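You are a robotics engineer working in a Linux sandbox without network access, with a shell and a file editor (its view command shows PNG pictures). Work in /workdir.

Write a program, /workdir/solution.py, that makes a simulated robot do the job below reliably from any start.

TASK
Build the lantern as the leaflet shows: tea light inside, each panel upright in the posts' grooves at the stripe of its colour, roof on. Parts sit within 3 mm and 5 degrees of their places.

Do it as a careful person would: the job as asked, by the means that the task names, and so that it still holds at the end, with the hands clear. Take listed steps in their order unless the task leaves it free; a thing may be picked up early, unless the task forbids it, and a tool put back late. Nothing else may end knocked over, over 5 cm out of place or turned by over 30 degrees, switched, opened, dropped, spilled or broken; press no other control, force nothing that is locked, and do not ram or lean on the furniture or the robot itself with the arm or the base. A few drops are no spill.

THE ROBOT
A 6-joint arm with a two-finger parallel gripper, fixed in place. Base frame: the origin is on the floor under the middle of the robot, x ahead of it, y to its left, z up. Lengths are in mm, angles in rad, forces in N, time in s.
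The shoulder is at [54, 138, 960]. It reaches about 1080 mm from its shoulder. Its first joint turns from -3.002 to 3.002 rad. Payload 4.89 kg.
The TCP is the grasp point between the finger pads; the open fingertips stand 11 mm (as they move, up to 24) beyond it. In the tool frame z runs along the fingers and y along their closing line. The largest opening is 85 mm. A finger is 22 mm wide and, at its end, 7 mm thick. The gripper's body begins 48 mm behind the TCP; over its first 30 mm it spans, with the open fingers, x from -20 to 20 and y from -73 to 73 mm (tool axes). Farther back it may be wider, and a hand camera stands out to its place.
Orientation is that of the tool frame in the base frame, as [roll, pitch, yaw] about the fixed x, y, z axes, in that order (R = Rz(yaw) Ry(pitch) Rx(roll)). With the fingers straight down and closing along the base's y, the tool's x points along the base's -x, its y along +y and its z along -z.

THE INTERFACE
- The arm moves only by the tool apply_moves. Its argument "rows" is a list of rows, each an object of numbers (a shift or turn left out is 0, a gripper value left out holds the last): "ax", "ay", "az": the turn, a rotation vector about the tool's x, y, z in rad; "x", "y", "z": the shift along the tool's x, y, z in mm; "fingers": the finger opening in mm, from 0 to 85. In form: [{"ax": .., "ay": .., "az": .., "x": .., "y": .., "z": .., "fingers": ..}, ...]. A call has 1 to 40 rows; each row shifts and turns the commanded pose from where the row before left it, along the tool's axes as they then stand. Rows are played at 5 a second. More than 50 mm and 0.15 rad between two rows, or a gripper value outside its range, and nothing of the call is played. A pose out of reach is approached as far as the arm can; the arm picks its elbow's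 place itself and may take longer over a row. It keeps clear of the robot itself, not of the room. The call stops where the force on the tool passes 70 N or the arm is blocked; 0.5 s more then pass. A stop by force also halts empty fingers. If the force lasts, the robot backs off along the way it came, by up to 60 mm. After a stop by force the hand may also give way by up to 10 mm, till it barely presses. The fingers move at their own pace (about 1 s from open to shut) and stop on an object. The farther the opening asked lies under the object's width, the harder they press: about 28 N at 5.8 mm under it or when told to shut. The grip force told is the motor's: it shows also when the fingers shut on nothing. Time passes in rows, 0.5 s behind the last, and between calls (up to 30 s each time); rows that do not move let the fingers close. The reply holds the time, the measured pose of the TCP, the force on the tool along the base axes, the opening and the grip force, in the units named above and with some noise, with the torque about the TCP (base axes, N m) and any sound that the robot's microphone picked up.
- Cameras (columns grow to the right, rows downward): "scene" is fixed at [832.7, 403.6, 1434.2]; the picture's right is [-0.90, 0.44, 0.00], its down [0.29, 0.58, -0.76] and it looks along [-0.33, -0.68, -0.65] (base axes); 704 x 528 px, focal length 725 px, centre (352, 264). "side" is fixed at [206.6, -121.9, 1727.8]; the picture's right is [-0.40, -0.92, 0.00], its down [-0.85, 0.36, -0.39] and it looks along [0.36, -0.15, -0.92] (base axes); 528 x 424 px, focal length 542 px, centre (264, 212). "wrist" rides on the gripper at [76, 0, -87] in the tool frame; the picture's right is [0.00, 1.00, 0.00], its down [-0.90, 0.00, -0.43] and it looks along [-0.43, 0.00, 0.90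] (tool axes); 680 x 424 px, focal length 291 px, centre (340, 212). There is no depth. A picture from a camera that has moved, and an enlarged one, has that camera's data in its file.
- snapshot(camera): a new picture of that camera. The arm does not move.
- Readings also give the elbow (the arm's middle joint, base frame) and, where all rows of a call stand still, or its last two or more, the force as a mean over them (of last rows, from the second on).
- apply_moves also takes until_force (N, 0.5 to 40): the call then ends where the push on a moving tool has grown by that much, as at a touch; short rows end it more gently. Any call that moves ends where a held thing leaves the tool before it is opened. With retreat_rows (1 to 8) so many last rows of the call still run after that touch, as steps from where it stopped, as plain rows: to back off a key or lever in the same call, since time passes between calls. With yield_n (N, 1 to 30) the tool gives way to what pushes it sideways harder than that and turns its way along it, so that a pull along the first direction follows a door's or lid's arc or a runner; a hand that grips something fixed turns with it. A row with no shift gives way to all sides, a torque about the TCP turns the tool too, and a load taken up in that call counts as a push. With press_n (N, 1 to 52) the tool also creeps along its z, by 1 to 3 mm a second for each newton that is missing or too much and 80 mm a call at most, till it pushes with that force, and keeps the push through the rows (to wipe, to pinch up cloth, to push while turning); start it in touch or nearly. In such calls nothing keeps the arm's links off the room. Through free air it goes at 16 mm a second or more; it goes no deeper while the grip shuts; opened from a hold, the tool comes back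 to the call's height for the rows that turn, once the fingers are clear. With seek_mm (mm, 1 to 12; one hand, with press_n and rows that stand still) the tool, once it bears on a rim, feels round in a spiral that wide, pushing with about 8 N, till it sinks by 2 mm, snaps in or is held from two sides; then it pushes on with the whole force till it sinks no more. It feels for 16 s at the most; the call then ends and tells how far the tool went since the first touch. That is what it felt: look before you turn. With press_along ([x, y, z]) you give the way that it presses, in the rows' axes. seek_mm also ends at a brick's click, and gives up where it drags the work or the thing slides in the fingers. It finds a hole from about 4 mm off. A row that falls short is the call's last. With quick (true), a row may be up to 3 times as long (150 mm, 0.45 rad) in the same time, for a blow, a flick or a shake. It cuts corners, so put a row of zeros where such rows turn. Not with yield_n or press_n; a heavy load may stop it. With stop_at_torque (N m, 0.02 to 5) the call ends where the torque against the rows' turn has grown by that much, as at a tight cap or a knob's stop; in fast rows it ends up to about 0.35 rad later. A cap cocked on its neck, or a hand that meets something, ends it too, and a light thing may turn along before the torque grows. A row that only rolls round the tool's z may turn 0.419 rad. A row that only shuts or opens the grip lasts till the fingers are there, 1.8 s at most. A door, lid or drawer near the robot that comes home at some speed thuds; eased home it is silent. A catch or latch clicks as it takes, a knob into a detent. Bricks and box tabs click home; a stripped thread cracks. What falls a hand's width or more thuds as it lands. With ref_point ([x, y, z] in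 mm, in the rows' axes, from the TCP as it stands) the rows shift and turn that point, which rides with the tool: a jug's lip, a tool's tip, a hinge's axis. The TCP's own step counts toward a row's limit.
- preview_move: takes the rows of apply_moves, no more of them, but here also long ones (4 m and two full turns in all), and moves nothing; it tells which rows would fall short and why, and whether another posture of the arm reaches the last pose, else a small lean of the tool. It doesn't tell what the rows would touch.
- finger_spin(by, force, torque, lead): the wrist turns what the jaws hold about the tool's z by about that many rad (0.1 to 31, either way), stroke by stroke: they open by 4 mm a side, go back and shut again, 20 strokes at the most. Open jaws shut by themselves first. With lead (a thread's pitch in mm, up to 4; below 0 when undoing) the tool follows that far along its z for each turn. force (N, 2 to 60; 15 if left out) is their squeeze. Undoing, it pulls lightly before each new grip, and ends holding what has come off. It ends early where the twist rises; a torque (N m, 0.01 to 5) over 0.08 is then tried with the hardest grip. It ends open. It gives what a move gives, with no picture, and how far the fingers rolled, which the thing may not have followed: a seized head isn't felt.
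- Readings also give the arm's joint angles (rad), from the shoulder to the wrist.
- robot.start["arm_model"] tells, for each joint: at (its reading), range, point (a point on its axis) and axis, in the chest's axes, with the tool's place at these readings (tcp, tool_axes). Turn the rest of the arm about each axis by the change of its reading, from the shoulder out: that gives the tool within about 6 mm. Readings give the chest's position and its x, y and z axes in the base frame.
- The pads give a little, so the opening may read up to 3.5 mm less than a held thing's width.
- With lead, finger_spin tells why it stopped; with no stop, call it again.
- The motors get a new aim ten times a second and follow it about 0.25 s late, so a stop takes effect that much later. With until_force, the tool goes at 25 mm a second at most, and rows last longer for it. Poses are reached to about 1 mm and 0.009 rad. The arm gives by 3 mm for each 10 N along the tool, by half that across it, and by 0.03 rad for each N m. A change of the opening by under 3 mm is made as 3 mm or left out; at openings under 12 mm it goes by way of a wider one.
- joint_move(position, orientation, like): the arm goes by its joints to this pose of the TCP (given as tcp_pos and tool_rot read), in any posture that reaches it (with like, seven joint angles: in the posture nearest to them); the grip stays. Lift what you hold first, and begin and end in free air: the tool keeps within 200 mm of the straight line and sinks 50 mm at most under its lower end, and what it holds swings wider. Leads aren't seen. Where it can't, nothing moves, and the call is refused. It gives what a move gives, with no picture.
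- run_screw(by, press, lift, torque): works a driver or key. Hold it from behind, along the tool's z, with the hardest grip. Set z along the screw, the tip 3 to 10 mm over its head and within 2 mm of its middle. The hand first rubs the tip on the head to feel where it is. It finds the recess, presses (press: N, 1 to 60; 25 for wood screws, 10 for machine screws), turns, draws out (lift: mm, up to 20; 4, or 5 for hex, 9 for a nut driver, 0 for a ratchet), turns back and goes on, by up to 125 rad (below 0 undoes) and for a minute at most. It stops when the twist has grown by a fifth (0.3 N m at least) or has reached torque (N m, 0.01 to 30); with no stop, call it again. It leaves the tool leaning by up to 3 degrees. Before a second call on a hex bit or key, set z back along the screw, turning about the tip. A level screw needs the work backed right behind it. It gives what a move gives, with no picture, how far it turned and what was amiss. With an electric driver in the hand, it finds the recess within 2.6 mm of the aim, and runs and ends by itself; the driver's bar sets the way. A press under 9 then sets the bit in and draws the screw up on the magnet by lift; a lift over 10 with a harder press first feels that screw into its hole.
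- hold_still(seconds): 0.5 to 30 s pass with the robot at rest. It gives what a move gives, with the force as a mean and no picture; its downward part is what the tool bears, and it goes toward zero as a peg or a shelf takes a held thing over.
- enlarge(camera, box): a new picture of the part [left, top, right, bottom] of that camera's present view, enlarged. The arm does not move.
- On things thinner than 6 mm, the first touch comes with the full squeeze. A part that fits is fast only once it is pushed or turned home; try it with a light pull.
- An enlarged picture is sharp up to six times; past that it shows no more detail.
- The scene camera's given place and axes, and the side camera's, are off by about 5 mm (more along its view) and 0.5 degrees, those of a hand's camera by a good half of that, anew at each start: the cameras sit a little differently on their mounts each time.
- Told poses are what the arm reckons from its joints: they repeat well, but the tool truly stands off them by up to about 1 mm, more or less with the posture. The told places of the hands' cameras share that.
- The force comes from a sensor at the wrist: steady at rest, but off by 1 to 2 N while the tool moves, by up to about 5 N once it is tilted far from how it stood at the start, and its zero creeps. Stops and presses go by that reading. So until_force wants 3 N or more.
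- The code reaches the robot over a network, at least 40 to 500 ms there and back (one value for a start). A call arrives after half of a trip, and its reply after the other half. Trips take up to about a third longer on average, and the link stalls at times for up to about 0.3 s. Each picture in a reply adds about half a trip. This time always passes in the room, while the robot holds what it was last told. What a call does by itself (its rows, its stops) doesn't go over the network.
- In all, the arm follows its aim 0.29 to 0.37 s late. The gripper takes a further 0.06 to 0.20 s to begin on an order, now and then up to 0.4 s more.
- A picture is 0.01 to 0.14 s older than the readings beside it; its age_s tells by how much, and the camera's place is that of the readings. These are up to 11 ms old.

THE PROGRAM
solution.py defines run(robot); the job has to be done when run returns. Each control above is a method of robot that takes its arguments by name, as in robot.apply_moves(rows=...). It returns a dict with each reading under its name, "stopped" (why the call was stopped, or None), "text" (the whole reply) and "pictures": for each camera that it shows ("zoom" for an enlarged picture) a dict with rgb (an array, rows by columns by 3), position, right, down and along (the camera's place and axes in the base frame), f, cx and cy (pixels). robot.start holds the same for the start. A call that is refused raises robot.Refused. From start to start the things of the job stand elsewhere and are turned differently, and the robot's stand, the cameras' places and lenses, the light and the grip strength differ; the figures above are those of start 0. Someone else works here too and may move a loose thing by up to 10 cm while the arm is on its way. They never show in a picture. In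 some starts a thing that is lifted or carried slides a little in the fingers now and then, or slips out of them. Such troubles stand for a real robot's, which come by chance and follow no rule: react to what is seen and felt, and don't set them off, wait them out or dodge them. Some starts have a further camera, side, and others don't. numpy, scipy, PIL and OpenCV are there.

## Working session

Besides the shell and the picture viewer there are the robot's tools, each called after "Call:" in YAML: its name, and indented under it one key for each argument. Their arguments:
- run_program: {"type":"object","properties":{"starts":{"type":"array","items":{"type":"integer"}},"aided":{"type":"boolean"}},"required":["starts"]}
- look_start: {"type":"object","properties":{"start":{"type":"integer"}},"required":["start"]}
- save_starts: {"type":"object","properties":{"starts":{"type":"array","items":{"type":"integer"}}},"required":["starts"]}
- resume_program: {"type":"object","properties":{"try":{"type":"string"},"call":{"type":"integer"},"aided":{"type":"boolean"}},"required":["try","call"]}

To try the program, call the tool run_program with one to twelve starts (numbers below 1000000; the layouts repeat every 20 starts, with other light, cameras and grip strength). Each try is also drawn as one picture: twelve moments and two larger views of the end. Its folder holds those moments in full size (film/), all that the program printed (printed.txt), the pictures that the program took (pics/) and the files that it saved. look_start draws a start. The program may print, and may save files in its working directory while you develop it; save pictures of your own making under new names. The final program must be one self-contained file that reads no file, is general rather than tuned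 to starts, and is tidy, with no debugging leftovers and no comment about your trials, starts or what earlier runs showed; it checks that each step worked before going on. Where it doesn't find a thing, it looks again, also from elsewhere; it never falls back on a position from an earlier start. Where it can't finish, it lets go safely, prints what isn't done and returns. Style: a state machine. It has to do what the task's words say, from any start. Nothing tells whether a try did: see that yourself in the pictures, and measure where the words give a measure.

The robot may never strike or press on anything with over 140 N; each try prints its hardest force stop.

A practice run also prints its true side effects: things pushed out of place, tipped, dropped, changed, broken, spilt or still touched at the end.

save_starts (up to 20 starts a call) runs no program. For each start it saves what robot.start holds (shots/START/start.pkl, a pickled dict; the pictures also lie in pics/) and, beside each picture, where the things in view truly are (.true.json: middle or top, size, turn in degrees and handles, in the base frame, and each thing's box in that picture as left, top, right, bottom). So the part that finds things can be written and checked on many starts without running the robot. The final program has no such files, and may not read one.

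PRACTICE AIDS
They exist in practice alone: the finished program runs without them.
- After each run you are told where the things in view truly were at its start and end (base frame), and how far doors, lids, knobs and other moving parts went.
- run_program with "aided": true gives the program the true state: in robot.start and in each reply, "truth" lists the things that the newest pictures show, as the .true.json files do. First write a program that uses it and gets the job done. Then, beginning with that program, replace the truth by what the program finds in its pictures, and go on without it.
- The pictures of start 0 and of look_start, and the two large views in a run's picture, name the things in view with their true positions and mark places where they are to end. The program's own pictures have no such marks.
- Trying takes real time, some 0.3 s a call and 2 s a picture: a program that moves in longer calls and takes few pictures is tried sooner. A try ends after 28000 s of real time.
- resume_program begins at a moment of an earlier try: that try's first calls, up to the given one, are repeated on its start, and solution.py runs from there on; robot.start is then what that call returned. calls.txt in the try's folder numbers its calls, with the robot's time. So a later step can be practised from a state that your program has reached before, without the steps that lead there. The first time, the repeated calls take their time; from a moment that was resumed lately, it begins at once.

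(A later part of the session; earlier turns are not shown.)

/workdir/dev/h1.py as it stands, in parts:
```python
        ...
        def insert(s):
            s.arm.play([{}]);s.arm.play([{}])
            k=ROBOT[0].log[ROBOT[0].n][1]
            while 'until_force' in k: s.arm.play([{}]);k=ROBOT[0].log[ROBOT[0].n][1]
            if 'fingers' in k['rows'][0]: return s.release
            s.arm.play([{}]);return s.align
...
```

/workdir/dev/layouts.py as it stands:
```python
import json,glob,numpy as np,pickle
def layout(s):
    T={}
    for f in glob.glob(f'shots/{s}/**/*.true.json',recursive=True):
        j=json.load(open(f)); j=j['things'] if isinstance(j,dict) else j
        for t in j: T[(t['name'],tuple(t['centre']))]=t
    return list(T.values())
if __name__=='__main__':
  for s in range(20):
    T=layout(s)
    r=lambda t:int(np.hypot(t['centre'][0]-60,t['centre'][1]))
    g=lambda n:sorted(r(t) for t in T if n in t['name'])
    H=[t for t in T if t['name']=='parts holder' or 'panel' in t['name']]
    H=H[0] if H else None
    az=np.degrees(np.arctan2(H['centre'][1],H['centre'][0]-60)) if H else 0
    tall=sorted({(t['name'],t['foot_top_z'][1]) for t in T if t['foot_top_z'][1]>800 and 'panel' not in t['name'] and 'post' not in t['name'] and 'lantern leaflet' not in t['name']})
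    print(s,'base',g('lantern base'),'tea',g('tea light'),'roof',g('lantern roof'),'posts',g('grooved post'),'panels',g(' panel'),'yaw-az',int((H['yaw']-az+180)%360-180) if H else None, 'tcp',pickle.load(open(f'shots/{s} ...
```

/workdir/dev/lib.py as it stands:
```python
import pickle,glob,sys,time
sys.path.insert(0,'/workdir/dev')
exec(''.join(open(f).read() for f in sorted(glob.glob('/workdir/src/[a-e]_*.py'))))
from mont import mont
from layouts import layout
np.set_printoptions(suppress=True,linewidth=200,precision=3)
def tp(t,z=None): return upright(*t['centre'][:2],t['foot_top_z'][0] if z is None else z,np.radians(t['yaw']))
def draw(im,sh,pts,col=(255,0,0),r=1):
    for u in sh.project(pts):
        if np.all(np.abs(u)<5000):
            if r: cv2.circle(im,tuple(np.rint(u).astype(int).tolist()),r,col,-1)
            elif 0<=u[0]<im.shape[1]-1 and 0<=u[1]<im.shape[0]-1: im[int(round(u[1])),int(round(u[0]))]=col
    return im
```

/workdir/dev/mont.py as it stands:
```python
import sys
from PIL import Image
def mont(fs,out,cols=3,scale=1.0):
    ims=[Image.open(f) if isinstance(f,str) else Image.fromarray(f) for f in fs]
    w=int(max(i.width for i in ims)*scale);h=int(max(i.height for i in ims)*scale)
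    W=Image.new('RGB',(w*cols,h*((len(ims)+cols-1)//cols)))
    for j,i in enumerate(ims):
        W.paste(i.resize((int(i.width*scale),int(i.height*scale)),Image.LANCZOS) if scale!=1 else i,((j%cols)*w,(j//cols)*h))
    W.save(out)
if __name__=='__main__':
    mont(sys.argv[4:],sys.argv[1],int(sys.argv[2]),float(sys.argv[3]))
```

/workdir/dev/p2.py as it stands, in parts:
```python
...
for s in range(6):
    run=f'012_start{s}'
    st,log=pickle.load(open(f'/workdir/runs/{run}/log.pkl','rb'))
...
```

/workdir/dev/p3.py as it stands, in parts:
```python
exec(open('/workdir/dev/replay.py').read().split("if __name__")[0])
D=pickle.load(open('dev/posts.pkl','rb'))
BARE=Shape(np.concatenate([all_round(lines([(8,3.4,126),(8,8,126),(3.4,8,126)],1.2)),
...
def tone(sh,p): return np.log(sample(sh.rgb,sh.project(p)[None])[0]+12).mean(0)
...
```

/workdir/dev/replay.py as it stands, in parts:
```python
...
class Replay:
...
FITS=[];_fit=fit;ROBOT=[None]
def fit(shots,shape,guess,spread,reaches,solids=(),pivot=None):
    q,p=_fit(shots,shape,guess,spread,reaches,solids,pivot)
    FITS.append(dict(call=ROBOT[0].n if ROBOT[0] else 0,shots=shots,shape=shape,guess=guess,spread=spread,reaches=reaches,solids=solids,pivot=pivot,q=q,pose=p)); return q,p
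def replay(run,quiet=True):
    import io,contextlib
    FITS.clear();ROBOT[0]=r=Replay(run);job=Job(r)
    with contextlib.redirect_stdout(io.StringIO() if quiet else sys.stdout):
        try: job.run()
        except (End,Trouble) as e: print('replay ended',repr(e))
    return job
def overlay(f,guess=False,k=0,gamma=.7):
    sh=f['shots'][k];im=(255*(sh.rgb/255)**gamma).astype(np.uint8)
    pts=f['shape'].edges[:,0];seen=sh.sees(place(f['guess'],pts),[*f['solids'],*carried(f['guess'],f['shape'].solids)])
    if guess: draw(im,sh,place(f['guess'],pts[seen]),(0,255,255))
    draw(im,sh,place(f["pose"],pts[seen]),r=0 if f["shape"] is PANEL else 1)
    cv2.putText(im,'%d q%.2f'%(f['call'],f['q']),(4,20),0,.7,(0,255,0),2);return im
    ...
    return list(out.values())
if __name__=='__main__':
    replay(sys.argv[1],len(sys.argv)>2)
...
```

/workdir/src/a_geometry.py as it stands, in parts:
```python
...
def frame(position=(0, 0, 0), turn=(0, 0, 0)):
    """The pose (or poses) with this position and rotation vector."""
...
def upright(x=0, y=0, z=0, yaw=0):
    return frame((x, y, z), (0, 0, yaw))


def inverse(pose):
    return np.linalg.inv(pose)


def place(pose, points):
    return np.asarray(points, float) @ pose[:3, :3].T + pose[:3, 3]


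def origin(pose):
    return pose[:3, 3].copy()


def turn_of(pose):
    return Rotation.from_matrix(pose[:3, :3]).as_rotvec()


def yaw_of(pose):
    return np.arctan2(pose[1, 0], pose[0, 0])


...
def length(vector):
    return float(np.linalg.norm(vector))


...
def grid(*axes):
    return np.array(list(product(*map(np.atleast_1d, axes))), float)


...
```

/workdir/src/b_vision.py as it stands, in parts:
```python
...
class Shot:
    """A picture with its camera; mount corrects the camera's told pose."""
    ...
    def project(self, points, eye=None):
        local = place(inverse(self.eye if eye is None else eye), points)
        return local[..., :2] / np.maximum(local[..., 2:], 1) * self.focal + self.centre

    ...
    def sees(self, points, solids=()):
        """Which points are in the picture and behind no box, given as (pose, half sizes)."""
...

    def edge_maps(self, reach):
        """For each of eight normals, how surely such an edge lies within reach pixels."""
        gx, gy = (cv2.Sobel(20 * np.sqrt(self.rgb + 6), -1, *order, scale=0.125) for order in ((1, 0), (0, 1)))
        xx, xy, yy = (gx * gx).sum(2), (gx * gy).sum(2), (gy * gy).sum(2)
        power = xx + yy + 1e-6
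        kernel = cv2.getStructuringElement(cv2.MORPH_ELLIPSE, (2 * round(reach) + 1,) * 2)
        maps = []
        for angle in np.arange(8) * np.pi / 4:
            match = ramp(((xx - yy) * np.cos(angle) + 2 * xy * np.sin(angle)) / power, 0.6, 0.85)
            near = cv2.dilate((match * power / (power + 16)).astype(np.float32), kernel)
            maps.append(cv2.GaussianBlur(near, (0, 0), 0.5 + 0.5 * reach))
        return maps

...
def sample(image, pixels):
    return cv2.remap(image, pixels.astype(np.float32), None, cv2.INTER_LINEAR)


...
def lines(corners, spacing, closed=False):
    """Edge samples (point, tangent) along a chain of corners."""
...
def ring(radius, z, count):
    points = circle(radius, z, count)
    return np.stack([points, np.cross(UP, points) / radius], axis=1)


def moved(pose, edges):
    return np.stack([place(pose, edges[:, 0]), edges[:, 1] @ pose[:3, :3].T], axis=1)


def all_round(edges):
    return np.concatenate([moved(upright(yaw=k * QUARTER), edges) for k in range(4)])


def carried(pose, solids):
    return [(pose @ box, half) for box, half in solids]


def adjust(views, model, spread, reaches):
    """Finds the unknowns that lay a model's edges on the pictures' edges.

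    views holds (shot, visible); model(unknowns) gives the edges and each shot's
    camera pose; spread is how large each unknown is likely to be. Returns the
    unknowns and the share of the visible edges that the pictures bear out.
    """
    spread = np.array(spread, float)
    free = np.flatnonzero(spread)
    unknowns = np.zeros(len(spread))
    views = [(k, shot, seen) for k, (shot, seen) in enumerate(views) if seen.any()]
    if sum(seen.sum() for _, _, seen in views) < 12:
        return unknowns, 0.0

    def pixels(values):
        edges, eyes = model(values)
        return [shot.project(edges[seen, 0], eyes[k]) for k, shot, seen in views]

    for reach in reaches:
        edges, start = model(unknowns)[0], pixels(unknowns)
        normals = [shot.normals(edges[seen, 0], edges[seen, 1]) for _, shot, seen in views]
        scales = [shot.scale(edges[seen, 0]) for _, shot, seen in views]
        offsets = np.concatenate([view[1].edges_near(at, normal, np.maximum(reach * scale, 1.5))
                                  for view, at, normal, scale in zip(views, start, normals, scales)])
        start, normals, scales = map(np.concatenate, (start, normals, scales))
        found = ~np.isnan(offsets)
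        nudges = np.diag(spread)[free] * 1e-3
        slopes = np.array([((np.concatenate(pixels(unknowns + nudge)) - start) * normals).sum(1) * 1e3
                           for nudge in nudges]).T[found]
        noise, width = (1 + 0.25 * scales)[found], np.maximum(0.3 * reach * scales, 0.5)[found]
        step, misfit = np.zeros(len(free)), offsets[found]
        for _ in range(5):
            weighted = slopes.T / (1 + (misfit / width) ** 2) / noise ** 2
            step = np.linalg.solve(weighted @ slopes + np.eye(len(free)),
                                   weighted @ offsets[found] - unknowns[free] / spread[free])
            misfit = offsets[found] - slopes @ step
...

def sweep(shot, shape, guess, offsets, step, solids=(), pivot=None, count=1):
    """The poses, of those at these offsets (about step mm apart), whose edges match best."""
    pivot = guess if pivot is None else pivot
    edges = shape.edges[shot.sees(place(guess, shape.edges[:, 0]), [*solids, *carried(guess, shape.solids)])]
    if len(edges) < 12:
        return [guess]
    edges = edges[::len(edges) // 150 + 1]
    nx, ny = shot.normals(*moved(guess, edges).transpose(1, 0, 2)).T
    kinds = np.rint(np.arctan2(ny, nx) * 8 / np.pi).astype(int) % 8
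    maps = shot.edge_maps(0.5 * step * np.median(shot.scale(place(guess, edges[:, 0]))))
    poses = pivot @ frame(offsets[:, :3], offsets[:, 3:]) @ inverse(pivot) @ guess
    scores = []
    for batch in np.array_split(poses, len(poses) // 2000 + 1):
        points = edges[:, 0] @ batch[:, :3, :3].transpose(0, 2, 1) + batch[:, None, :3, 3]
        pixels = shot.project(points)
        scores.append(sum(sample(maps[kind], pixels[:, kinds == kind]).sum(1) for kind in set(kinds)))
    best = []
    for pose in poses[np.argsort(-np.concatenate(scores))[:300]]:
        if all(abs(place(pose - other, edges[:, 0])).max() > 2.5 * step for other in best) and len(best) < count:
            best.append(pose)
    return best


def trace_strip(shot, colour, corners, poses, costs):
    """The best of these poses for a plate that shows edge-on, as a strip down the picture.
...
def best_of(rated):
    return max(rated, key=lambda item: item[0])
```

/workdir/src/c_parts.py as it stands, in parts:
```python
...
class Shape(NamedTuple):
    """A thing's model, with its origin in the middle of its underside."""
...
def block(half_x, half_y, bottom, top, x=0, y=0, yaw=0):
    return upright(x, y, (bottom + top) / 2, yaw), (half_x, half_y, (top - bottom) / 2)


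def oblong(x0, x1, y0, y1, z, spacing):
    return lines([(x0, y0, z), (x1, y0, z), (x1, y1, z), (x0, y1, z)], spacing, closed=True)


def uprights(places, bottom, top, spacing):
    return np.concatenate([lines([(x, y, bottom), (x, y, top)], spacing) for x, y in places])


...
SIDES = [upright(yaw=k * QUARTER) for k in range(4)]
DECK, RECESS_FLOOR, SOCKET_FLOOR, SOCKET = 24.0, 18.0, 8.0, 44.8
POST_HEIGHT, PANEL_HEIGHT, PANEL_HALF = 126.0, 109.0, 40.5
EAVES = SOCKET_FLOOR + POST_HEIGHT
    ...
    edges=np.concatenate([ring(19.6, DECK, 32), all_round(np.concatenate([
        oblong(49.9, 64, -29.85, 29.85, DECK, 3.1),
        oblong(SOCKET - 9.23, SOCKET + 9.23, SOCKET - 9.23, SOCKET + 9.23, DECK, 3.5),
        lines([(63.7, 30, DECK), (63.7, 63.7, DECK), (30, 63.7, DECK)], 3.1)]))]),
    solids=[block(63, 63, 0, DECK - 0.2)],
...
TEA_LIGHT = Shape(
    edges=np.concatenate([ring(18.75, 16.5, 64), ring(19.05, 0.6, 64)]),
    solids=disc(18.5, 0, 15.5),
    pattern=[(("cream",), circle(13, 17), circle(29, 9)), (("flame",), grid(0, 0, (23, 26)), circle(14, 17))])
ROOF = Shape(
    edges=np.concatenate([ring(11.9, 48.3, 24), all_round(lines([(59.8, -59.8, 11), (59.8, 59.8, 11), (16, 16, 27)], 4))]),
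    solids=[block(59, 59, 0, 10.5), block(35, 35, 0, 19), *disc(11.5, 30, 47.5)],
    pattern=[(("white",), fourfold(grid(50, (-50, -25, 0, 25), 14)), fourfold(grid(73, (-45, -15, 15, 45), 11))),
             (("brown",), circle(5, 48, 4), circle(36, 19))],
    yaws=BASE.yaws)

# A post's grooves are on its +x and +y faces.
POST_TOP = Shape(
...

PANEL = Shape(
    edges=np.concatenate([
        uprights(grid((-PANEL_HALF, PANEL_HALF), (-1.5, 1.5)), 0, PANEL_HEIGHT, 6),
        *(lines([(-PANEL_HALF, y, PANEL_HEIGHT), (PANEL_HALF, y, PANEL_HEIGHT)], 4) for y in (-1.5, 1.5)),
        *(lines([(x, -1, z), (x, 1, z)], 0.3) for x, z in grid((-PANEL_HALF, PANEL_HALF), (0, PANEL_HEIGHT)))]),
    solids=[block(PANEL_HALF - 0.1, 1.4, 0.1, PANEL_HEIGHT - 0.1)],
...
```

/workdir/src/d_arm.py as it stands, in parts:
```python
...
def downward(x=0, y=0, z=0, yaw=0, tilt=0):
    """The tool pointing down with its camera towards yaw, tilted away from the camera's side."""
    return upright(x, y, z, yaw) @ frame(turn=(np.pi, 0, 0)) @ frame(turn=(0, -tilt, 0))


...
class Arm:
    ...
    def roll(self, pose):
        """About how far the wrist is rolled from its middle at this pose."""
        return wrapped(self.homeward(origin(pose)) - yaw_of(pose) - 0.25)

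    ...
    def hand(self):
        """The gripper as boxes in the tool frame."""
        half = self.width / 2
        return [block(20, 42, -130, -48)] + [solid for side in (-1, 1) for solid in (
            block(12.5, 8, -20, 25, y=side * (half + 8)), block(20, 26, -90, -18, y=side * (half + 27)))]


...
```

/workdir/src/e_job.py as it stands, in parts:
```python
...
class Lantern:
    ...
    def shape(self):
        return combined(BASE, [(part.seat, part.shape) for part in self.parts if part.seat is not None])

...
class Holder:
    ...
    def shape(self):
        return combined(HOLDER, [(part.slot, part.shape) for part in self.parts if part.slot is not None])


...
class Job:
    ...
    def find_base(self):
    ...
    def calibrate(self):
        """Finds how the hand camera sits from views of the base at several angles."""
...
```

View /workdir/pics/a.png

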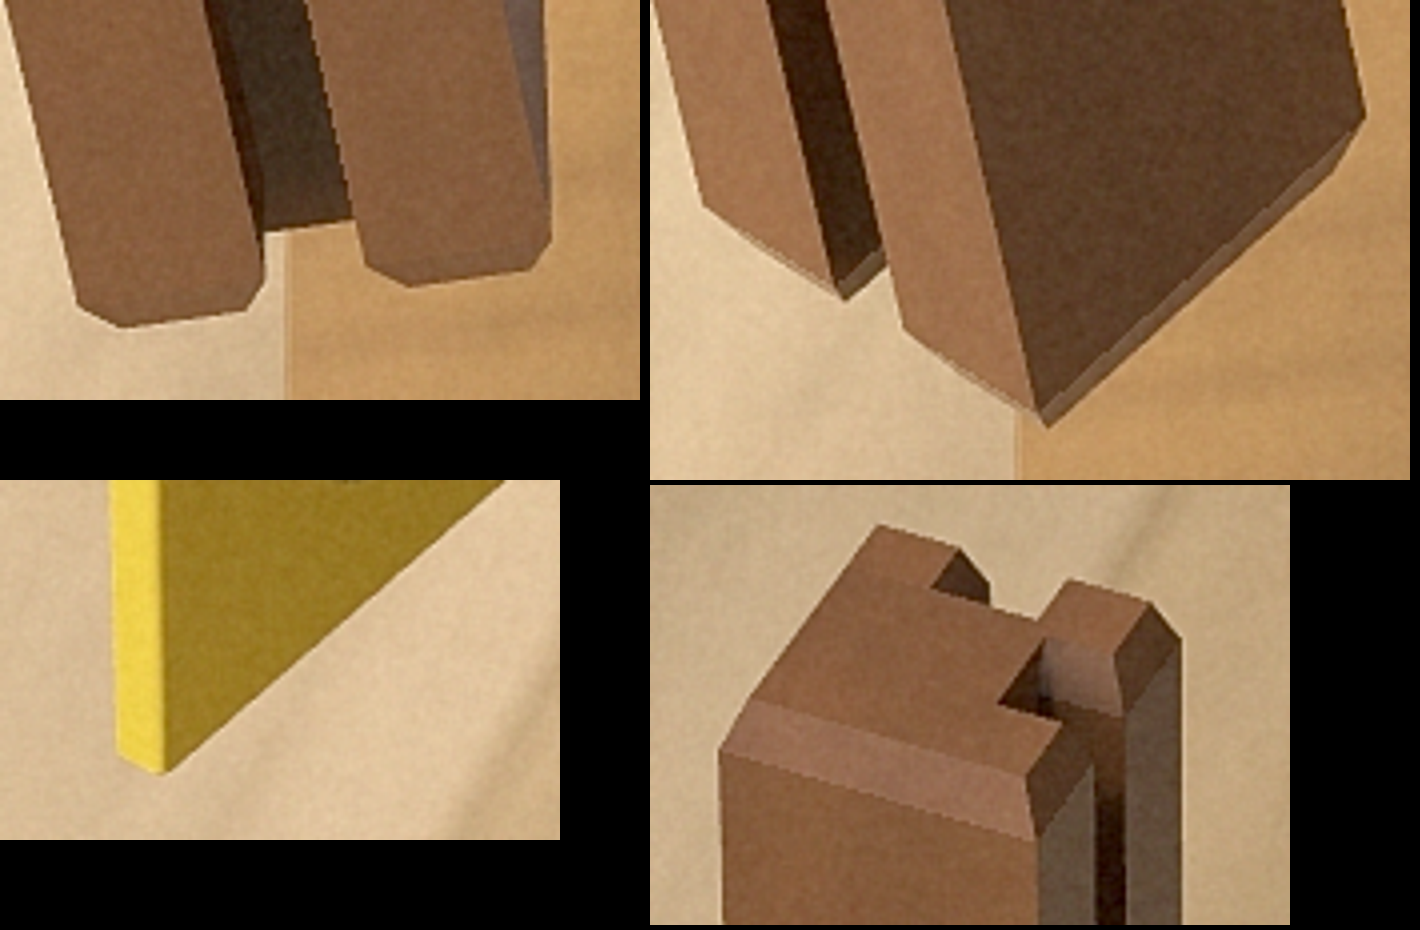

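```bash
cd /workdir && cat > dev/p4.py <<'E'
exec(open('/workdir/dev/replay.py').read().split("if __name__")[0])
D=pickle.load(open('dev/posts.pkl','rb'))
def edges(p):
    t,h,nb,nw,w=np.array([7.8,2.5,4,3.2,9])+p;H=126
    def L(c,n,closed=False):
        c=np.array(c,float);E=[]
        for a,b in zip(c,np.roll(c,-1,0) if closed else c[1:]):
            E+=[(a+(b-a)*(k+1)/(n+1),(b-a)/length(b-a)) for k in range(n)]
        return np.array(E)
    return np.concatenate([L([(x,y,H) for x,y in [(t,-t),(t,-nw),(nb,-nw),(nb,nw),(t,nw),(t,t),(nw,t),(nw,nb),(-nw,nb),(-nw,t),(-t,t),(-t,-t)]],4,True),
      all_round(L([(w,2.6,H-h),(w,w,H-h),(2.6,w,H-h)],4))]+[L([(x,y,90),(x,y,H-h)],8) for x,y in grid((-w,w),(-w,w))])
R=[];ims=[]
for d in D:
    if 'zoom' not in d: continue
    sh=Shot(d['zoom'],d['mount'],d['wood'])
    tops=[place(d['holder']@s,(0,0,126)) for s in POST_SLOTS]
    k=np.argmin([length(sh.project(t)-sh.size/2) for t in tops]);guess=d['holder']@POST_SLOTS[k]@upright(yaw=np.radians([0,180,0,90][k]))
    guess[2,3]=743
    sol=[block(8.9,8.9,0,123.3),block(7.7,7.7,0,125.9)];S=Shape(edges(np.zeros(5)),sol)
    leans=np.linspace(-.03,.03,9)
    guess=sweep(sh,S,guess,grid(0,0,0,leans,leans,0),1)[0]
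    q,p=fit([sh],S,guess,(1,1,0,.01,.01,.02),(1.5,1.2,.8,.5,.4))
    seen=sh.sees(place(p,S.edges[:,0]),carried(p,sol))
    x,q2=adjust([(sh,seen)],lambda x:(moved(p@frame((0,0,126))@frame(x[:3],x[3:6])@frame((0,0,-126)),edges(x[6:])),[sh.eye]),[1,1,0,.005,.005,.02,.5,1,1,.5,.5],(.8,.6,.5,.4,.4))
    R.append(np.array([7.8,2.5,4,3.2,9])+x[6:]);print(d['run'],k,round(q,2),round(q2,2),R[-1].round(2))
print(np.median(R,0))
E
python3 dev/p4.py
```

```text
0 3 0.86 1.0 [7.86 3.01 4.1  3.06 9.02]
0 2 0.93 1.0 [7.83 2.95 4.08 3.05 8.99]
0 1 0.92 1.0 [7.84 2.99 4.07 3.05 8.99]
0 0 0.88 1.0 [7.84 3.02 4.07 3.04 8.99]
1 3 0.88 0.9 [7.78 2.89 4.02 3.07 8.96]
1 2 0.83 0.89 [7.78 2.86 4.04 3.08 8.97]
2 3 0.89 0.91 [7.84 2.91 4.05 3.11 9.02]
2 2 0.85 0.91 [7.84 3.07 4.04 3.08 9.03]
2 1 0.77 0.85 [7.84 2.95 4.07 3.08 9.02]
2 0 0.85 0.95 [7.87 3.01 4.09 3.05 9.01]
3 3 0.82 0.9 [7.83 3.03 4.06 3.07 8.99]
3 2 0.86 0.94 [7.81 2.99 4.02 3.07 8.98]
3 1 0.89 0.98 [7.81 3.01 4.03 3.07 8.98]
3 0 0.86 0.95 [7.82 3.03 4.05 3.06 8.99]
4 3 0.91 0.95 [7.88 2.93 4.07 3.11 9.08]
4 2 0.91 0.98 [7.87 2.96 4.06 3.1  9.07]
4 1 0.9 0.95 [7.86 2.99 4.05 3.1  9.07]
4 0 0.91 1.0 [7.87 2.99 4.06 3.09 9.07]
5 3 0.78 0.99 [7.74 2.97 4.02 3.02 8.88]
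5 2 0.9 0.99 [7.72 2.84 4.02 3.02 8.88]
5 1 0.84 1.0 [7.75 3.03 4.02 3.   8.9 ]
5 0 0.85 1.0 [7.75 2.89 4.03 3.   8.9 ]
[7.834 2.986 4.052 3.067 8.988]
```

```bash
cd /workdir && cat > dev/b1.py <<'E'
exec(open('/workdir/dev/replay.py').read().split("if __name__")[0])
def L(c,n,closed=False):
    c=np.array(c,float);E=[]
    for a,b in zip(c,np.roll(c,-1,0) if closed else c[1:]):
        E+=[(a+(b-a)*(k+1)/(n+1),(b-a)/length(b-a)) for k in range(n)]
    return np.array(E)
P0=np.array([19.6,49.9,64,29.85,44.8,9.23,63.7,0,0,0])
def edges(p):
    r,a,b,c,s,h,o,z1,z2,z3=P0+p
    ob=lambda x0,x1,y0,y1,z,n:L([(x0,y0,z),(x1,y0,z),(x1,y1,z),(x0,y1,z)],n,True)
    return np.concatenate([ring(r,24,32),all_round(np.concatenate([ob(a,b,-c,c,24+z1,8),ob(s-h,s+h,s-h,s+h,24+z2,5),L([(o,30,24+z3),(o,o,24+z3),(30,o,24+z3)],10)]))])
_adj=adjust;last=[]
def adjust(views,model,spread,reaches):
    if len(spread)==12: last[:]=[v[0] for v in views]
    return _adj(views,model,spread,reaches)
R=[]
import io,contextlib
for s in range(6):
    ROBOT[0]=r=Replay(f'012_start{s}');job=Job(r)
    with contextlib.redirect_stdout(io.StringIO()): job.find_base();job.calibrate()
    shots=list(last);base=job.lantern.pose;mount=job.arm.mount
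    for sh in shots: sh.eye=sh.told@mount
    views=[(sh,sh.sees(place(base,edges(np.zeros(10))[:,0]))) for sh in shots]
    model=lambda x:(moved(base@frame(x[:3],x[3:6]),edges(x[12:])),[q.eye@frame(x[6:9],x[9:12]) for q in shots])
    x,q=_adj(views,model,[10,10,10,0,0,.03,3,3,3,.006,.006,.006]+[1]*7+[1,0,1],(1,.7,.5,.5,.5))
    print(s,round(q,2),round(base[2,3],2),round(base[2,3]+x[2],2),x[6:9].round(2),(P0+x[12:]).round(2));R.append(P0+x[12:])
print(np.mean(R,0))
E
python3 dev/b1.py
```

```text
0 0.98 735.91 735.79 [ 0.01  0.16 -0.83] [19.63 50.06 64.26 29.9  44.95  9.24 63.9   0.18  0.   -0.  ]
1 0.98 735.75 735.62 [ 0.05 -0.01 -0.42] [19.55 50.02 64.12 29.8  44.89  9.13 63.83  0.2   0.    0.02]
2 0.99 736.21 736.1 [ 0.13  0.07 -0.17] [19.57 49.95 64.06 29.83 44.85  9.21 63.73  0.19  0.    0.02]
3 0.98 735.53 735.43 [-0.06  0.02 -0.24] [19.6  49.92 64.11 29.86 44.86  9.24 63.74  0.19  0.   -0.01]
4 0.99 736.42 736.32 [-0.02  0.04 -0.13] [19.64 49.85 64.1  29.93 44.86  9.31 63.7   0.17  0.   -0.01]
5 0.99 734.81 734.71 [ 0.05  0.06 -0.32] [19.57 49.97 64.13 29.82 44.86  9.2  63.79  0.17  0.    0.  ]
[19.593 49.96  64.13  29.858 44.879  9.223 63.78   0.183  0.     0.002]
```

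```bash
cd /workdir && cat > dev/a1.py <<'E'
exec(open('/workdir/dev/lib.py').read())
st,log=pickle.load(open(f'runs/{sys.argv[1]}/log.pkl','rb'))
P=lambda r:frame(r["tcp_pos"], Rotation.from_euler("xyz", r["tool_rot"]).as_rotvec())
aim=P(st)
for i,(k,kw,r) in enumerate(log,1):
    if k!='apply_moves': continue
    a0=aim
    for row in kw['rows']: aim=aim@frame([row.get(c,0) for c in 'xyz'],[row.get('a'+c,0) for c in 'xyz'])
    if r['stopped']: aim=P(r)
    e=inverse(aim)@P(r)
    if int(sys.argv[2])<=i<=int(sys.argv[3]): print(i,len(kw['rows']),kw.get('until_force','-'),(origin(aim)-origin(a0)).round(1),'err',origin(e).round(2),turn_of(e).round(4)*1000,'foot',place(e,(0,0,111))[:2].round(2),'STOP'*bool(r['stopped']))
E
python3 dev/a1.py 012_start0 44 110
```

```text
44 15 - [294.9 159.9  76.5] err [-0.15  0.14  0.06] [ 2.4  2.4 -1.8] foot [ 0.12 -0.14] 
47 2 - [  0.2  -1.3 -12.3] err [0.54 0.02 0.35] [3.4 0.4 1.2] foot [ 0.59 -0.36] 
48 10 8 [  0.1   0.1 -46. ] err [-0.19 -0.2   0.45] [ 3.4 -0.6  1.2] foot [-0.25 -0.58] 
49 2 - [0. 0. 0.] err [-0.09 -0.22  0.35] [ 3.4 -0.6  1.2] foot [-0.16 -0.61] 
50 5 15 [-0.  -0.1 24. ] err [ 0.28 -0.35  0.25] [ 3.4 -0.6  1.2] foot [ 0.22 -0.73] 
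52 5 - [ -0.3  -0.3 138.1] err [ 0.91  0.56 -0.54] [ 3.4 -0.6  1.2] foot [0.85 0.18] 
54 10 - [-359.7 -151.5   -1.2] err [ 0.7   0.89 -0.23] [ 5.4 -0.4  2.2] foot [0.65 0.29] 
56 4 - [   0.     0.6 -130. ] err [0.6  0.13 0.17] [ 0.4 -2.4 -0.8] foot [0.33 0.08] 
61 2 - [-0.4  0.3 -5.8] err [ 0.01 -0.12 -0.83] [ 1.4 -2.4 -0.8] foot [-0.26 -0.28] 
62 9 6 [ -0.1   0.1 -25.5] err [-0.25  0.01 -0.63] [ 1.4 -2.4 -1.8] foot [-0.52 -0.14] 
63 2 - [0. 0. 0.] err [-0.25  0.01 -0.63] [ 1.4 -2.4 -1.8] foot [-0.52 -0.14] 
64 3 - [-0.1 -0.1 58. ] err [ 0.44  0.18 -0.04] [ 1.4 -2.4 -1.8] foot [0.17 0.02] 
66 13 - [312.4 163.9   0.2] err [0.06 0.58 0.28] [ 1.5 -0.3  3.2] foot [0.02 0.41] 
69 2 - [  0.3   0.5 -12.3] err [ 0.61 -0.16 -0.12] [ 3.5 -2.3  3.2] foot [ 0.36 -0.55] 
70 10 8 [  0.1   0.3 -46. ] err [ 0.17 -0.58 -0.23] [ 3.5 -3.3  3.2] foot [-0.2  -0.97] 
71 2 - [0. 0. 0.] err [ 0.26 -0.61  0.67] [ 3.5 -3.3  3.2] foot [-0.1 -1. ] 
72 5 15 [ 0.1 -0.  24. ] err [ 0.52 -0.32 -0.12] [ 3.5 -3.3  4.2] foot [ 0.15 -0.71] 
74 5 - [  0.   -0.4 138.3] err [ 0.58  0.11 -0.02] [ 3.5 -3.3  4.2] foot [ 0.21 -0.28] 
76 7 - [-242.7 -110.    -0.3] err [0.72 0.06 0.06] [ 3.  -3.  -4.8] foot [ 0.39 -0.28] 
78 4 - [  -1.9    3.7 -131.8] err [ 0.61 -0.27 -0.17] [ 5.2 -2.   0.1] foot [ 0.39 -0.84] 
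83 2 - [ 2.1 -1.1  4.7] err [ 0.32 -0.31  0.13] [-0.8  0.  -0.8] foot [ 0.32 -0.22] 
84 9 6 [ -0.    0.2 -25.4] err [-0.01 -0.31 -0.37] [-0.8  0.  -0.8] foot [-0.01 -0.22] 
85 2 - [0. 0. 0.] err [ 0.07 -0.24 -0.27] [ 1.2  0.  -0.8] foot [ 0.07 -0.38] 
86 3 - [ 0.  -0.1 58. ] err [ 0.1  -0.37 -0.17] [-0.8  0.  -0.8] foot [ 0.1  -0.28] 
88 11 - [194.1 121.3  -9.2] err [ 0.45 -0.33  0.35] [-1.1 -0.5  3.2] foot [ 0.4  -0.21] 
91 2 - [  0.4   0.2 -12.1] err [0.62 0.42 0.05] [-0.1 -2.5  1.2] foot [0.35 0.42] 
92 10 8 [  0.    0.2 -46. ] err [0.05 0.09 0.05] [-0.1 -2.5  1.2] foot [-0.23  0.1 ] 
93 2 - [0. 0. 0.] err [0.05 0.09 0.05] [-0.1 -2.5  1.2] foot [-0.23  0.1 ] 
94 5 15 [-0.1 -0.2 24. ] err [0.45 0.36 0.15] [-1.1 -2.5  1.2] foot [0.17 0.48] 
96 5 - [  0.1  -0.2 138.2] err [ 0.25  0.4  -0.55] [-1.1 -2.5  1.2] foot [-0.03  0.52] 
98 9 - [-205.2 -247.3   -0.2] err [ 0.18 -0.22 -0.8 ] [ 0.8 -4.4 -4.8] foot [-0.31 -0.31] 
100 4 - [  -0.2    0.3 -129.9] err [ 0.07 -0.28 -0.5 ] [-1.2 -4.4 -5.8] foot [-0.42 -0.14] 
105 2 - [-1.5 -0.5 -6.1] err [-0.28 -0.13 -0.5 ] [-0.2 -5.4 -5.8] foot [-0.88 -0.1 ] 
106 9 6 [ -0.1   0.  -25.6] err [-0.07  0.03 -0.5 ] [-0.2 -4.4  2.2] foot [-0.56  0.06] 
107 2 - [0. 0. 0.] err [ 0.07  0.02 -0.4 ] [-0.2 -4.4  2.2] foot [-0.42  0.04] 
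108 3 - [ 0.1 -0.1 58. ] err [-0.06 -0.1  -0.3 ] [-0.2 -4.4  2.2] foot [-0.55 -0.08] 
110 12 - [158.4 261.2  -0.3] err [0.2  0.47 0.78] [2.2 1.6 1.2] foot [0.37 0.22] 
```

```bash
cd /workdir && grep -h -A4 "carry tea" runs/012_start*/out.txt | grep -c SLID; python3 - <<'E'
import re
p='/workdir/src/b_vision.py';s=open(p).read()
s=s.replace('''def adjust(views, model, spread, reaches):''','''def adjust(views, model, spread, reaches, start=0):''')
s=s.replace('''    unknowns = np.zeros(len(spread))
''','''    unknowns = np.zeros(len(spread)) + start
''')
s=s.replace('''        edges, start = model(unknowns)[0], pixels(unknowns)''','''        edges, now = model(unknowns)[0], pixels(unknowns)''')
s=s.replace('''in zip(views, start, normals, scales)])
        start, normals, scales = map(np.concatenate, (start, normals, scales))''','''in zip(views, now, normals, scales)])
        now, normals, scales = map(np.concatenate, (now, normals, scales))''')
s=s.replace('''(pixels(unknowns + nudge)) - start)''','''(pixels(unknowns + nudge)) - now)''')
a=s.index('def fit(');b=s.index('def sweep(')
s=s[:a]+'''def fit(shots, shape, guess, spread, reaches, solids=(), pivot=None, start=None):
    """The (quality, pose) that fits best, by shifts and turns of the guess in the pivot's axes."""
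    pivot, start = (guess if given is None else given for given in (pivot, start))
    local = inverse(pivot) @ guess
    solids = [*solids, *carried(start, shape.solids)]
    views = [(shot, shot.sees(place(start, shape.edges[:, 0]), solids)) for shot in shots]

    def pose(unknowns):
        return pivot @ frame(unknowns[:3], unknowns[3:]) @ local

    def model(unknowns):
        return moved(pose(unknowns), shape.edges), [shot.eye for shot in shots]

    offset = inverse(pivot) @ start @ inverse(local)
    unknowns, quality = adjust(views, model, spread, reaches, np.r_[origin(offset), turn_of(offset)])
    return quality, pose(unknowns)


'''+s[b:]
s=s.replace('''    def edge_maps''','''    def tone(self, points):
        """The mean of the logarithms of red, green and blue at these points."""
        return np.log(sample(self.rgb, self.project(points)[None])[0] + 12).mean(0)

    def edge_maps''')
open(p,'w').write(s)

p='/workdir/src/c_parts.py';s=open(p).read()
s=s.replace("24.0, 18.0, 8.0, 44.8\n","24.0, 18.0, 8.0, 44.87\n")
s=s.replace("oblong(49.9, 64, -29.85, 29.85, DECK, 3.1)","oblong(49.95, 64.1, -29.85, 29.85, DECK + 0.2, 3.1)")
s=s.replace("lines([(63.7, 30, DECK), (63.7, 63.7, DECK), (30, 63.7, DECK)], 3.1)","lines([(63.8, 30, DECK), (63.8, 63.8, DECK), (30, 63.8, DECK)], 3.1)")
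a=s.index("# A post's grooves");b=s.index("PANEL = Shape(")
s=s[:a]+'''# PLAIN_POST is what a post shows whichever way it is turned; its grooves are on its +x and +y faces.
PLAIN_POST = Shape(
    edges=np.concatenate([uprights(grid((-9, 9), (-9, 9)), 3, POST_HEIGHT - 3, 5)] + [
        all_round(lines([(half, groove, z), (half, half, z), (groove, half, z)], 1.2))
        for half, groove, z in [(7.8, 3.1, POST_HEIGHT), (9, 1.9, POST_HEIGHT - 3), (9, 1.9, 3)]]),
    solids=[block(8.9, 8.9, 0, POST_HEIGHT - 3.2), block(7.7, 7.7, 0, POST_HEIGHT - 0.1)],
    pattern=[(("brown",), grid((-4, 4), (-4, 4), (100, 120)), grid((-28, 28), 0, POST_HEIGHT))])
GROOVE = np.concatenate([
    lines([(x, y, POST_HEIGHT) for x, y in [(7.8, -3.05), (4.05, -3.05), (4.05, 3.05), (7.8, 3.05)]], 1.2),
    uprights([(9, -1.85), (9, 1.85)], 3, POST_HEIGHT - 3, 10)])
POST = PLAIN_POST._replace(edges=np.concatenate([PLAIN_POST.edges, GROOVE, moved(SIDES[1], GROOVE)]))

'''+s[b:]
open(p,'w').write(s)
p='/workdir/src/d_arm.py';s=open(p).read()
s=s.replace("block(20, 42, -130, -48)","block(14, 42, -130, -50)")
open(p,'w').write(s)
p='/workdir/dev/replay.py';s=open(p).read()
s=s.replace("def fit(shots,shape,guess,spread,reaches,solids=(),pivot=None):\n    q,p=_fit(shots,shape,guess,spread,reaches,solids,pivot)","def fit(shots,shape,guess,spread,reaches,solids=(),pivot=None,start=None):\n    q,p=_fit(shots,shape,guess,spread,reaches,solids,pivot,start);guess=guess if start is None else start")
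open(p,'w').write(s)
E
cat > dev/h2.py <<'E'
exec(open('/workdir/dev/replay.py').read().split("if __name__")[0])
D=pickle.load(open('dev/held.pkl','rb'));ims=[];line=''
for d in D:
    if d['kind'] not in sys.argv[1:]: continue
    sh=Shot.__new__(Shot);sh.__dict__.update(d['sh']);shape=dict(TeaLight=TEA_LIGHT,Post=POST,Panel=PANEL,Roof=ROOF)[d['kind']]
    sh.covers[0]=carried(sh.tool,[block(14,42,-130,-50)])[0]
    t0=time.time()
    pivot=downward(*place(sh.tool,(0,0,8)),yaw_of(sh.tool));guess=sh.tool@d['nom'];spread=(3,1,20,.004,.1,.004)
    if shape is PANEL:
        nom=d['nom'].copy();nom[1,3]=0;nom[:3,:3]=nom[:3,:3].round();guess=sh.tool@nom
        off=grid(np.arange(-4,4.1,.5),0,np.arange(-12,36,.5),0,np.linspace(-.3,.3,121),0)
        poses=pivot@frame(off[:,:3],off[:,3:])@inverse(pivot)@guess
        near=np.sign(d['nom'][0,0])*PANEL_HALF
        starts=[trace_strip(sh,d['colour'],np.array([(near,0,0),(near,0,109),(-near,0,109)]),poses,(off[:,0]/2)**2+.01*abs(off[:,2])+abs(off[:,4]))]
        reaches=(1,.7,.5,.4)
    else:
        off=grid((-1.5,0,1.5),0,np.arange(-12,37,1.5),0,np.linspace(-.24,.24,41),0)
        starts=sweep(sh,shape,guess,off,1.5,pivot=pivot,count=3);reaches=(2,1.5,1,.7,.5,.4)
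    FITS.clear();R=[fit([sh],shape,guess,spread,reaches,pivot=pivot,start=s) for s in starts];q,p=best_of(R)
    ch=inverse(pivot)@p@inverse(guess)@pivot
    if d['tag']=='lifted': line+='\n%d %3d'%(d['run'],d['n'])
    line+=' | %.2f %4.1f %4.1f %4.0f'%(q,ch[0,3],ch[2,3],turn_of(ch)[1]*1000)
    f=max(FITS,key=lambda f:f['q']);f['call']=d['n'];ims.append(overlay(f))
print(line)
pickle.dump(ims,open('dev/ims.pkl','wb'))
E
python3 dev/h2.py Post TeaLight Panel
```

```text
1

0  31 | 0.79  0.5  0.8  -20 | 0.87  0.7  0.6  -30 | 0.82  0.8  0.5  -36 | 0.87  0.7  0.7  -32
0  51 | 0.73 -0.2  0.1   -4 | 0.83 -0.3  0.1   -2 | 0.85 -0.2  0.1   -1 | 0.85 -0.2  0.0   -2
0  73 | 0.64  1.0  4.3  -26 | 0.60  0.8 -4.4   32 | 0.92  0.1  9.9  -11 | 0.85  0.1  9.8  -10
0  95 | 0.75 -0.2  0.2   -4 | 0.74 -0.2  0.2   -1 | 0.78 -0.2  0.2   -0 | 0.84 -0.1  0.1   -1
0 117 | 0.78 -0.3 -0.2   -2 | 0.83 -0.3 -0.2   -3 | 0.91  0.0 -0.5   -4 | 0.93  0.1 -0.6   -4
0 139 | 1.00  0.8  0.4   -2 | 1.00 -1.4  6.3   10 | 0.83  1.5  7.1   10 | 0.97  2.5  6.8   11 | 0.98 -3.1  6.5  150 | 0.79 -2.5  2.4  116 | 0.78 -1.9 -3.0  128 | 0.57  0.3 -8.6   51
1  31 | 0.50 -1.1  1.2  -16 | 0.52 -0.7  1.2  -26 | 0.65 -0.5  1.6  -26 | 0.72 -0.4  1.3  -20
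1  51 | 0.73 -0.8  0.1  -19 | 0.76 -0.7  0.3   -2 | 0.84 -0.3 -0.1   -4 | 0.84 -0.4 -0.0   -2 | 0.83 -0.3 -0.1   -3 | 0.83 -0.3 -0.2   -1
1  87 | 0.67 -0.9  0.1  -11 | 0.70 -0.7  0.2   -0 | 0.82 -0.5 -0.0   -3 | 0.86 -0.5 -0.1   -2 | 0.83 -0.4 -0.2   -2 | 0.84 -0.3 -0.3   -1
2  32 | 0.86  0.6  0.2  -27 | 0.84  0.5  0.4  -27 | 0.67  0.1  0.1   -2 | 0.85  0.5  0.5  -30
2  52 | 0.77  0.6 -0.5   -5 | 0.89  0.3 -0.2   -4 | 0.80  0.5 -0.4   -5 | 0.93  0.3 -0.1   -2 | 0.92 -0.1 -0.2   17
2  81 | 0.72 -1.5  0.4  -35 | 0.86  0.1 -0.3    0 | 0.80 -0.1 -0.2    1 | 0.88  0.1 -0.4    1
2 103 | 0.68 -0.4 -0.4  -34 | 0.88  0.4 -0.1    2 | 0.83  0.3 -0.1    1 | 0.88  0.4 -0.1    3
2 125 | 0.93  0.3 -0.5   -2 | 0.94  0.1 -0.3   -3 | 0.75 -0.2 -0.1    0 | 0.86  0.2 -0.3   -0
2 147 | 0.84  0.5 12.8  -32 | 0.96  0.3 15.7   -1 | 0.79  1.8 15.4   -4 | 0.72 -0.7 19.0   69 | 0.61 -2.8  5.0  270 | 0.82 -4.5  6.6  247 | 0.73 -4.7 -0.0  245
3  33 | 0.83  0.2 -0.5  -29 | 0.81  0.2 -0.4  -32 | 0.70 -0.5 -0.5   11 | 0.79  0.1 -0.3  -30
3  53 | 0.56 -1.8 -1.8 -108 | 0.96  0.6 -0.7   -0 | 0.95  0.5 -0.7   -1 | 0.94  0.4 -0.7   -6
3  75 | 0.60  0.5 -0.7    7 | 0.79 -0.4 -0.3   -1 | 0.89  0.1 -0.7   -3 | 0.89 -0.0 -0.7   -6
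3  97 | 0.61 -0.4 -0.5   -6 | 0.74 -0.3 -0.4   -3 | 0.72 -0.4 -0.4   -2 | 0.73 -0.3 -0.5   -2
3 119 | 0.90 -0.2 -0.5    1 | 0.92 -0.1 -0.7   -2 | 0.90  0.0 -0.7   -3 | 0.88  0.0 -0.7   -2 | 0.88 -0.2 -0.6    1 | 0.88 -0.1 -0.8    1
3 155 | 0.80  0.5 -0.8    0 | 0.84  0.2 -0.5    0 | 0.89  0.5 -0.7   -4 | 0.79  0.5 -0.7   -4 | 0.79  0.7 -0.7  -16 | 0.88  1.2 -1.0  -49
4  31 | 0.79  0.4  0.3  -32 | 0.85  0.3  0.3  -27 | 0.79  0.4  0.3  -35 | 0.88  0.4  4.2  -27
4  51 | 0.72  0.1 -0.6   -5 | 0.91  0.5 -0.8   -4 | 0.85  0.3 -0.7   -2 | 0.83  0.2 -0.6   -0
4  73 | 0.72  0.5 11.1  -22 | 0.88  1.4 10.5   -4 | 0.90  1.3 10.6   -3 | 0.84  1.3 10.6   -3
4  95 | 0.80  0.8 -0.9   -1 | 0.84  0.6 -0.9   -3 | 0.78  0.5 -0.7   -2 | 0.83  0.6 -0.8   -2
4 117 | 0.89  0.7 -0.6    1 | 0.92  0.8 -0.7   -0 | 0.86  0.8  1.5   -3 | 0.85  0.8  1.4   -4
4 139 | 0.98 -0.1 -2.4   -2 | 0.88 -0.7 -0.6    1 | 0.88 -0.7 -0.6   -1 | 0.81 -0.8 -0.4   -3 | 0.75 -0.7 -0.6    2 | 0.78 -0.7 -0.7    4 | 0.78 -0.7 -0.7    4 | 0.79 -0.7 -0.7    6
5  31 | 0.80 -0.2  1.2  -19 | 0.84 -0.3  1.2  -20 | 0.80 -0.2  1.3  -24 | 0.85 -0.1  1.1  -21
5  51 | 0.65 -0.2 -0.2   -3 | 0.84 -0.4 -0.0   -2 | 0.83 -0.3 -0.1   -2 | 0.87 -0.4 -0.0   -0
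5  73 | 0.73 -0.9  0.9  -10 | 0.85 -0.2  0.5    0 | 0.82 -0.4  0.6   -0 | 0.91 -0.1  0.4   -0
5  95 | 0.81 -0.5 -0.1  -11 | 0.90 -0.4  0.1   -2 | 0.76 -0.7  0.4   -2 | 0.83 -0.5  0.2   -1
5 117 | 0.89  0.0  0.2    0 | 0.84  0.0  0.2    0 | 0.92  0.3 -0.1   -3 | 0.93  0.4 -0.1   -1
5 139 | 0.92  1.2 -0.8   16 | 0.71  0.1  0.2    0 | 0.82 -0.2  0.5   -4 | 0.82 -0.5  0.5    4 | 0.82 -2.3  0.4   86 | 0.84 -2.3 -0.8  130 | 0.84 -1.7 -1.0  126 | 0.84 -2.3 -1.3  160
```

```bash
cd /workdir && python3 - <<'E'
import pickle,sys
sys.path.insert(0,'dev')
from mont import mont
D=pickle.load(open('dev/held.pkl','rb'));ims=pickle.load(open('dev/ims.pkl','rb'))
want=[(0,73),(0,75),(3,53),(2,81),(0,33),(1,31)]
mont([im for d,im in zip(D,ims) if (d['run'],d['n']) in want],'pics/a.png',2,1)
E
```

```text
(no output)
```

View /workdir/pics/a.png

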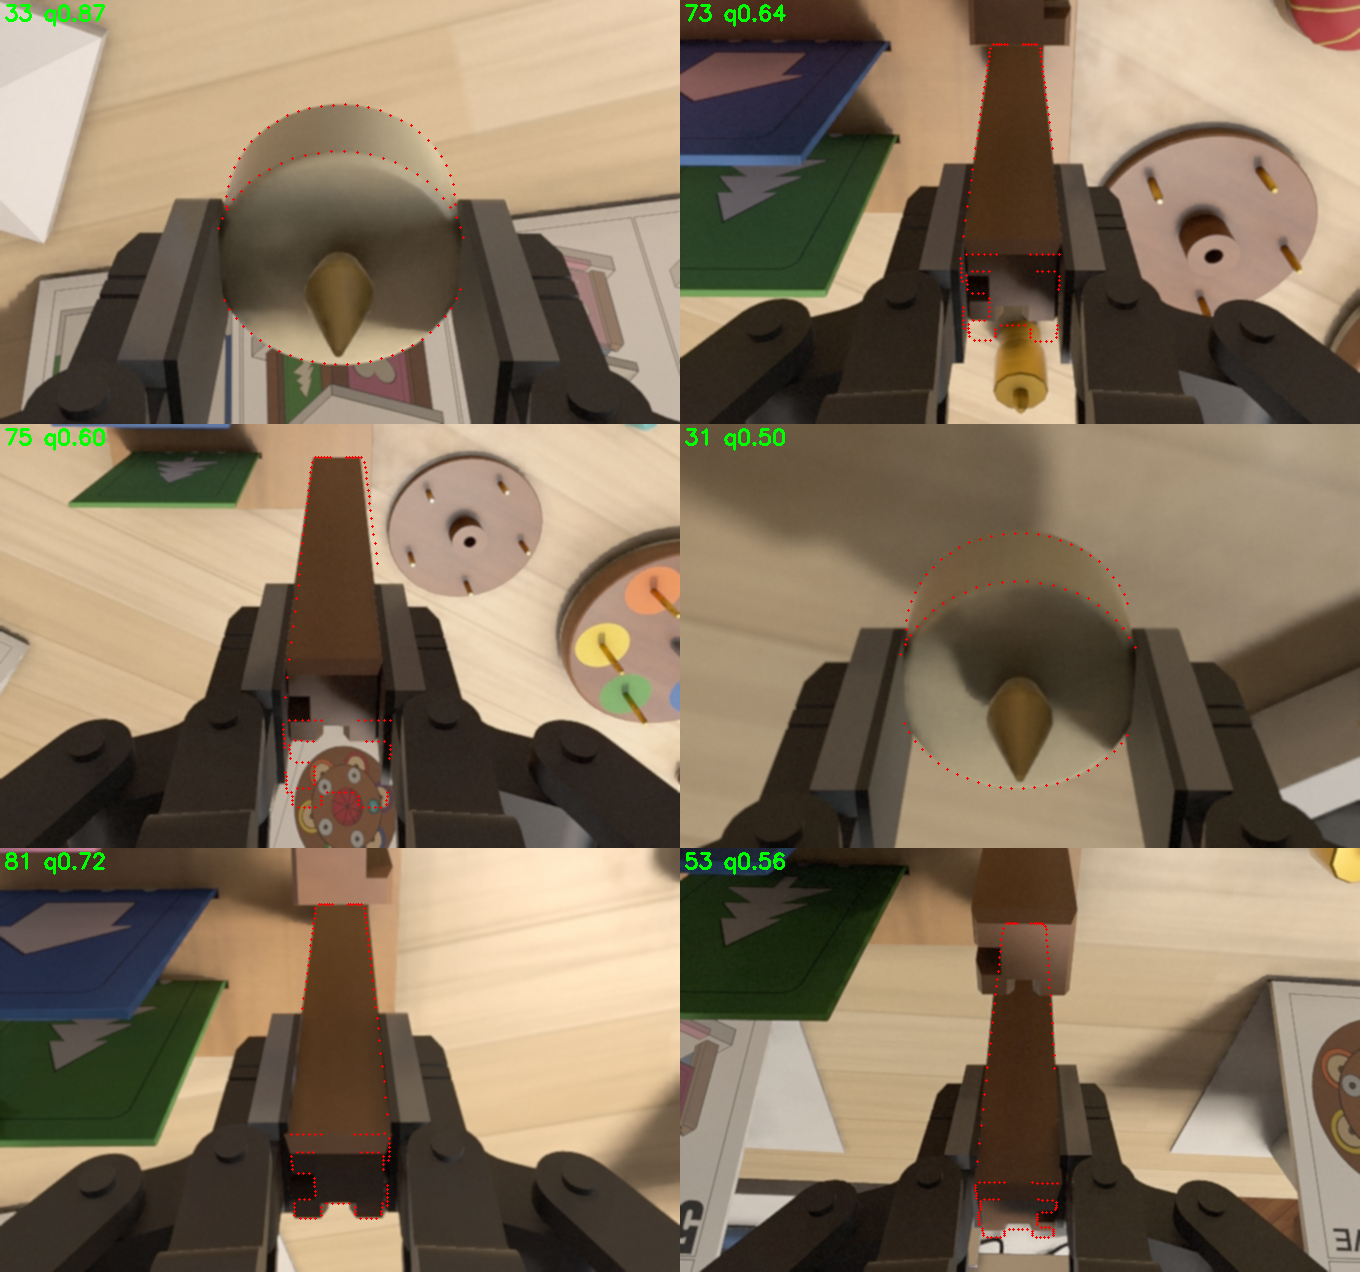

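```bash
cd /workdir && python3 - <<'E'
p='dev/h2.py';s=open(p).read()
s=s.replace("guess=sh.tool@d['nom'];spread","nom=d['nom'].copy();nom[1,3]=0;a=np.argmax(abs(nom[1,:3]));r=Rotation.align_vectors([[0,np.sign(nom[1,a]),0]],[nom[:3,a]])[0].as_matrix();nom[:3,:3]=r@nom[:3,:3] if shape is POST else nom[:3,:3];guess=sh.tool@nom;spread")
s=s.replace("    if d['tag']=='lifted': line+='\\n%d %3d'%(d['run'],d['n'])\n    line+=","    if d['tag']=='lifted': line+='\\n%d %3d'%(d['run'],d['n'])\n    else: line+=")
open(p,'w').write(s)
E
python3 dev/h2.py Post | cut -c1-80
```

```text
0  51 | 0.83 -0.3  0.1   -2 | 0.85 -0.2  0.1   -1 | 0.83 -0.2  0.0   -2
0  73 | 0.95  0.5  9.6  -12 | 0.92  0.1  9.8  -12 | 0.84  0.0  9.8   -9
0  95 | 0.81 -0.2  0.2   -1 | 0.83 -0.2  0.2   -1 | 0.89 -0.1  0.1   -1
0 117 | 0.86 -0.4 -0.1   -2 | 0.91  0.0 -0.6   -4 | 0.89  0.1 -0.7   -5
1  51 | 0.80 -0.8  0.5   -1 | 0.86 -0.4 -0.0   -4 | 0.91 -0.5  0.2   -2 | 0.90 -
1  87 | 0.71 -0.9  0.3    1 | 0.85 -0.6  0.0   -3 | 0.87 -0.5  0.0   -1 | 0.84 -
2  52 | 0.89  0.3 -0.2   -3 | 0.79  0.4 -0.3   -4 | 0.92  0.2 -0.1   -2 | 0.91 -
2  81 | 0.91  0.2 -0.5   -1 | 0.80 -0.1 -0.2    1 | 0.89  0.2 -0.5    1
2 103 | 0.89  0.4 -0.1    2 | 0.81  0.3 -0.0    1 | 0.86  0.4 -0.1    3
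2 125 | 0.94  0.2 -0.4   -3 | 0.81 -0.0 -0.2   -1 | 0.82  0.2 -0.3    0
3  53 | 0.90  0.5 -0.7    1 | 0.94  0.2 -0.5    1 | 0.91  0.2 -0.6   -4
3  75 | 0.78 -0.4 -0.3   -0 | 0.90  0.0 -0.6   -3 | 0.91 -0.1 -0.6   -6
3  97 | 0.76 -0.5 -0.3   -2 | 0.68 -0.6 -0.2   -1 | 0.67 -0.4 -0.4   -1
3 119 | 0.81 -0.2 -0.5   -1 | 0.80  0.0 -0.7   -3 | 0.79 -0.0 -0.6   -1 | 0.79 -
4  51 | 0.88  0.6 -0.9   -4 | 0.83  0.4 -0.7   -2 | 0.81  0.3 -0.6   -1
4  73 | 0.90  1.4 10.4   -4 | 0.88  1.2 10.6   -3 | 0.85  1.3 10.6   -3
4  95 | 0.90  0.5 -0.7   -3 | 0.82  0.5 -0.8   -2 | 0.85  0.6 -0.8   -2
4 117 | 0.92  0.8 -0.7   -0 | 0.89  0.8  1.5   -3 | 0.87  0.9  1.4   -3
5  51 | 0.88 -0.4 -0.1   -2 | 0.80 -0.5  0.1   -1 | 0.88 -0.4 -0.0   -1
5  73 | 0.88 -0.1  0.3   -1 | 0.88 -0.2  0.4   -2 | 0.87 -0.1  0.4   -0
5  95 | 0.90 -0.4  0.1   -3 | 0.78 -0.6  0.3   -2 | 0.86 -0.5  0.1   -2
5 117 | 0.83 -0.0  0.2    1 | 0.93  0.3 -0.1   -3 | 0.89  0.5 -0.3   -2
```

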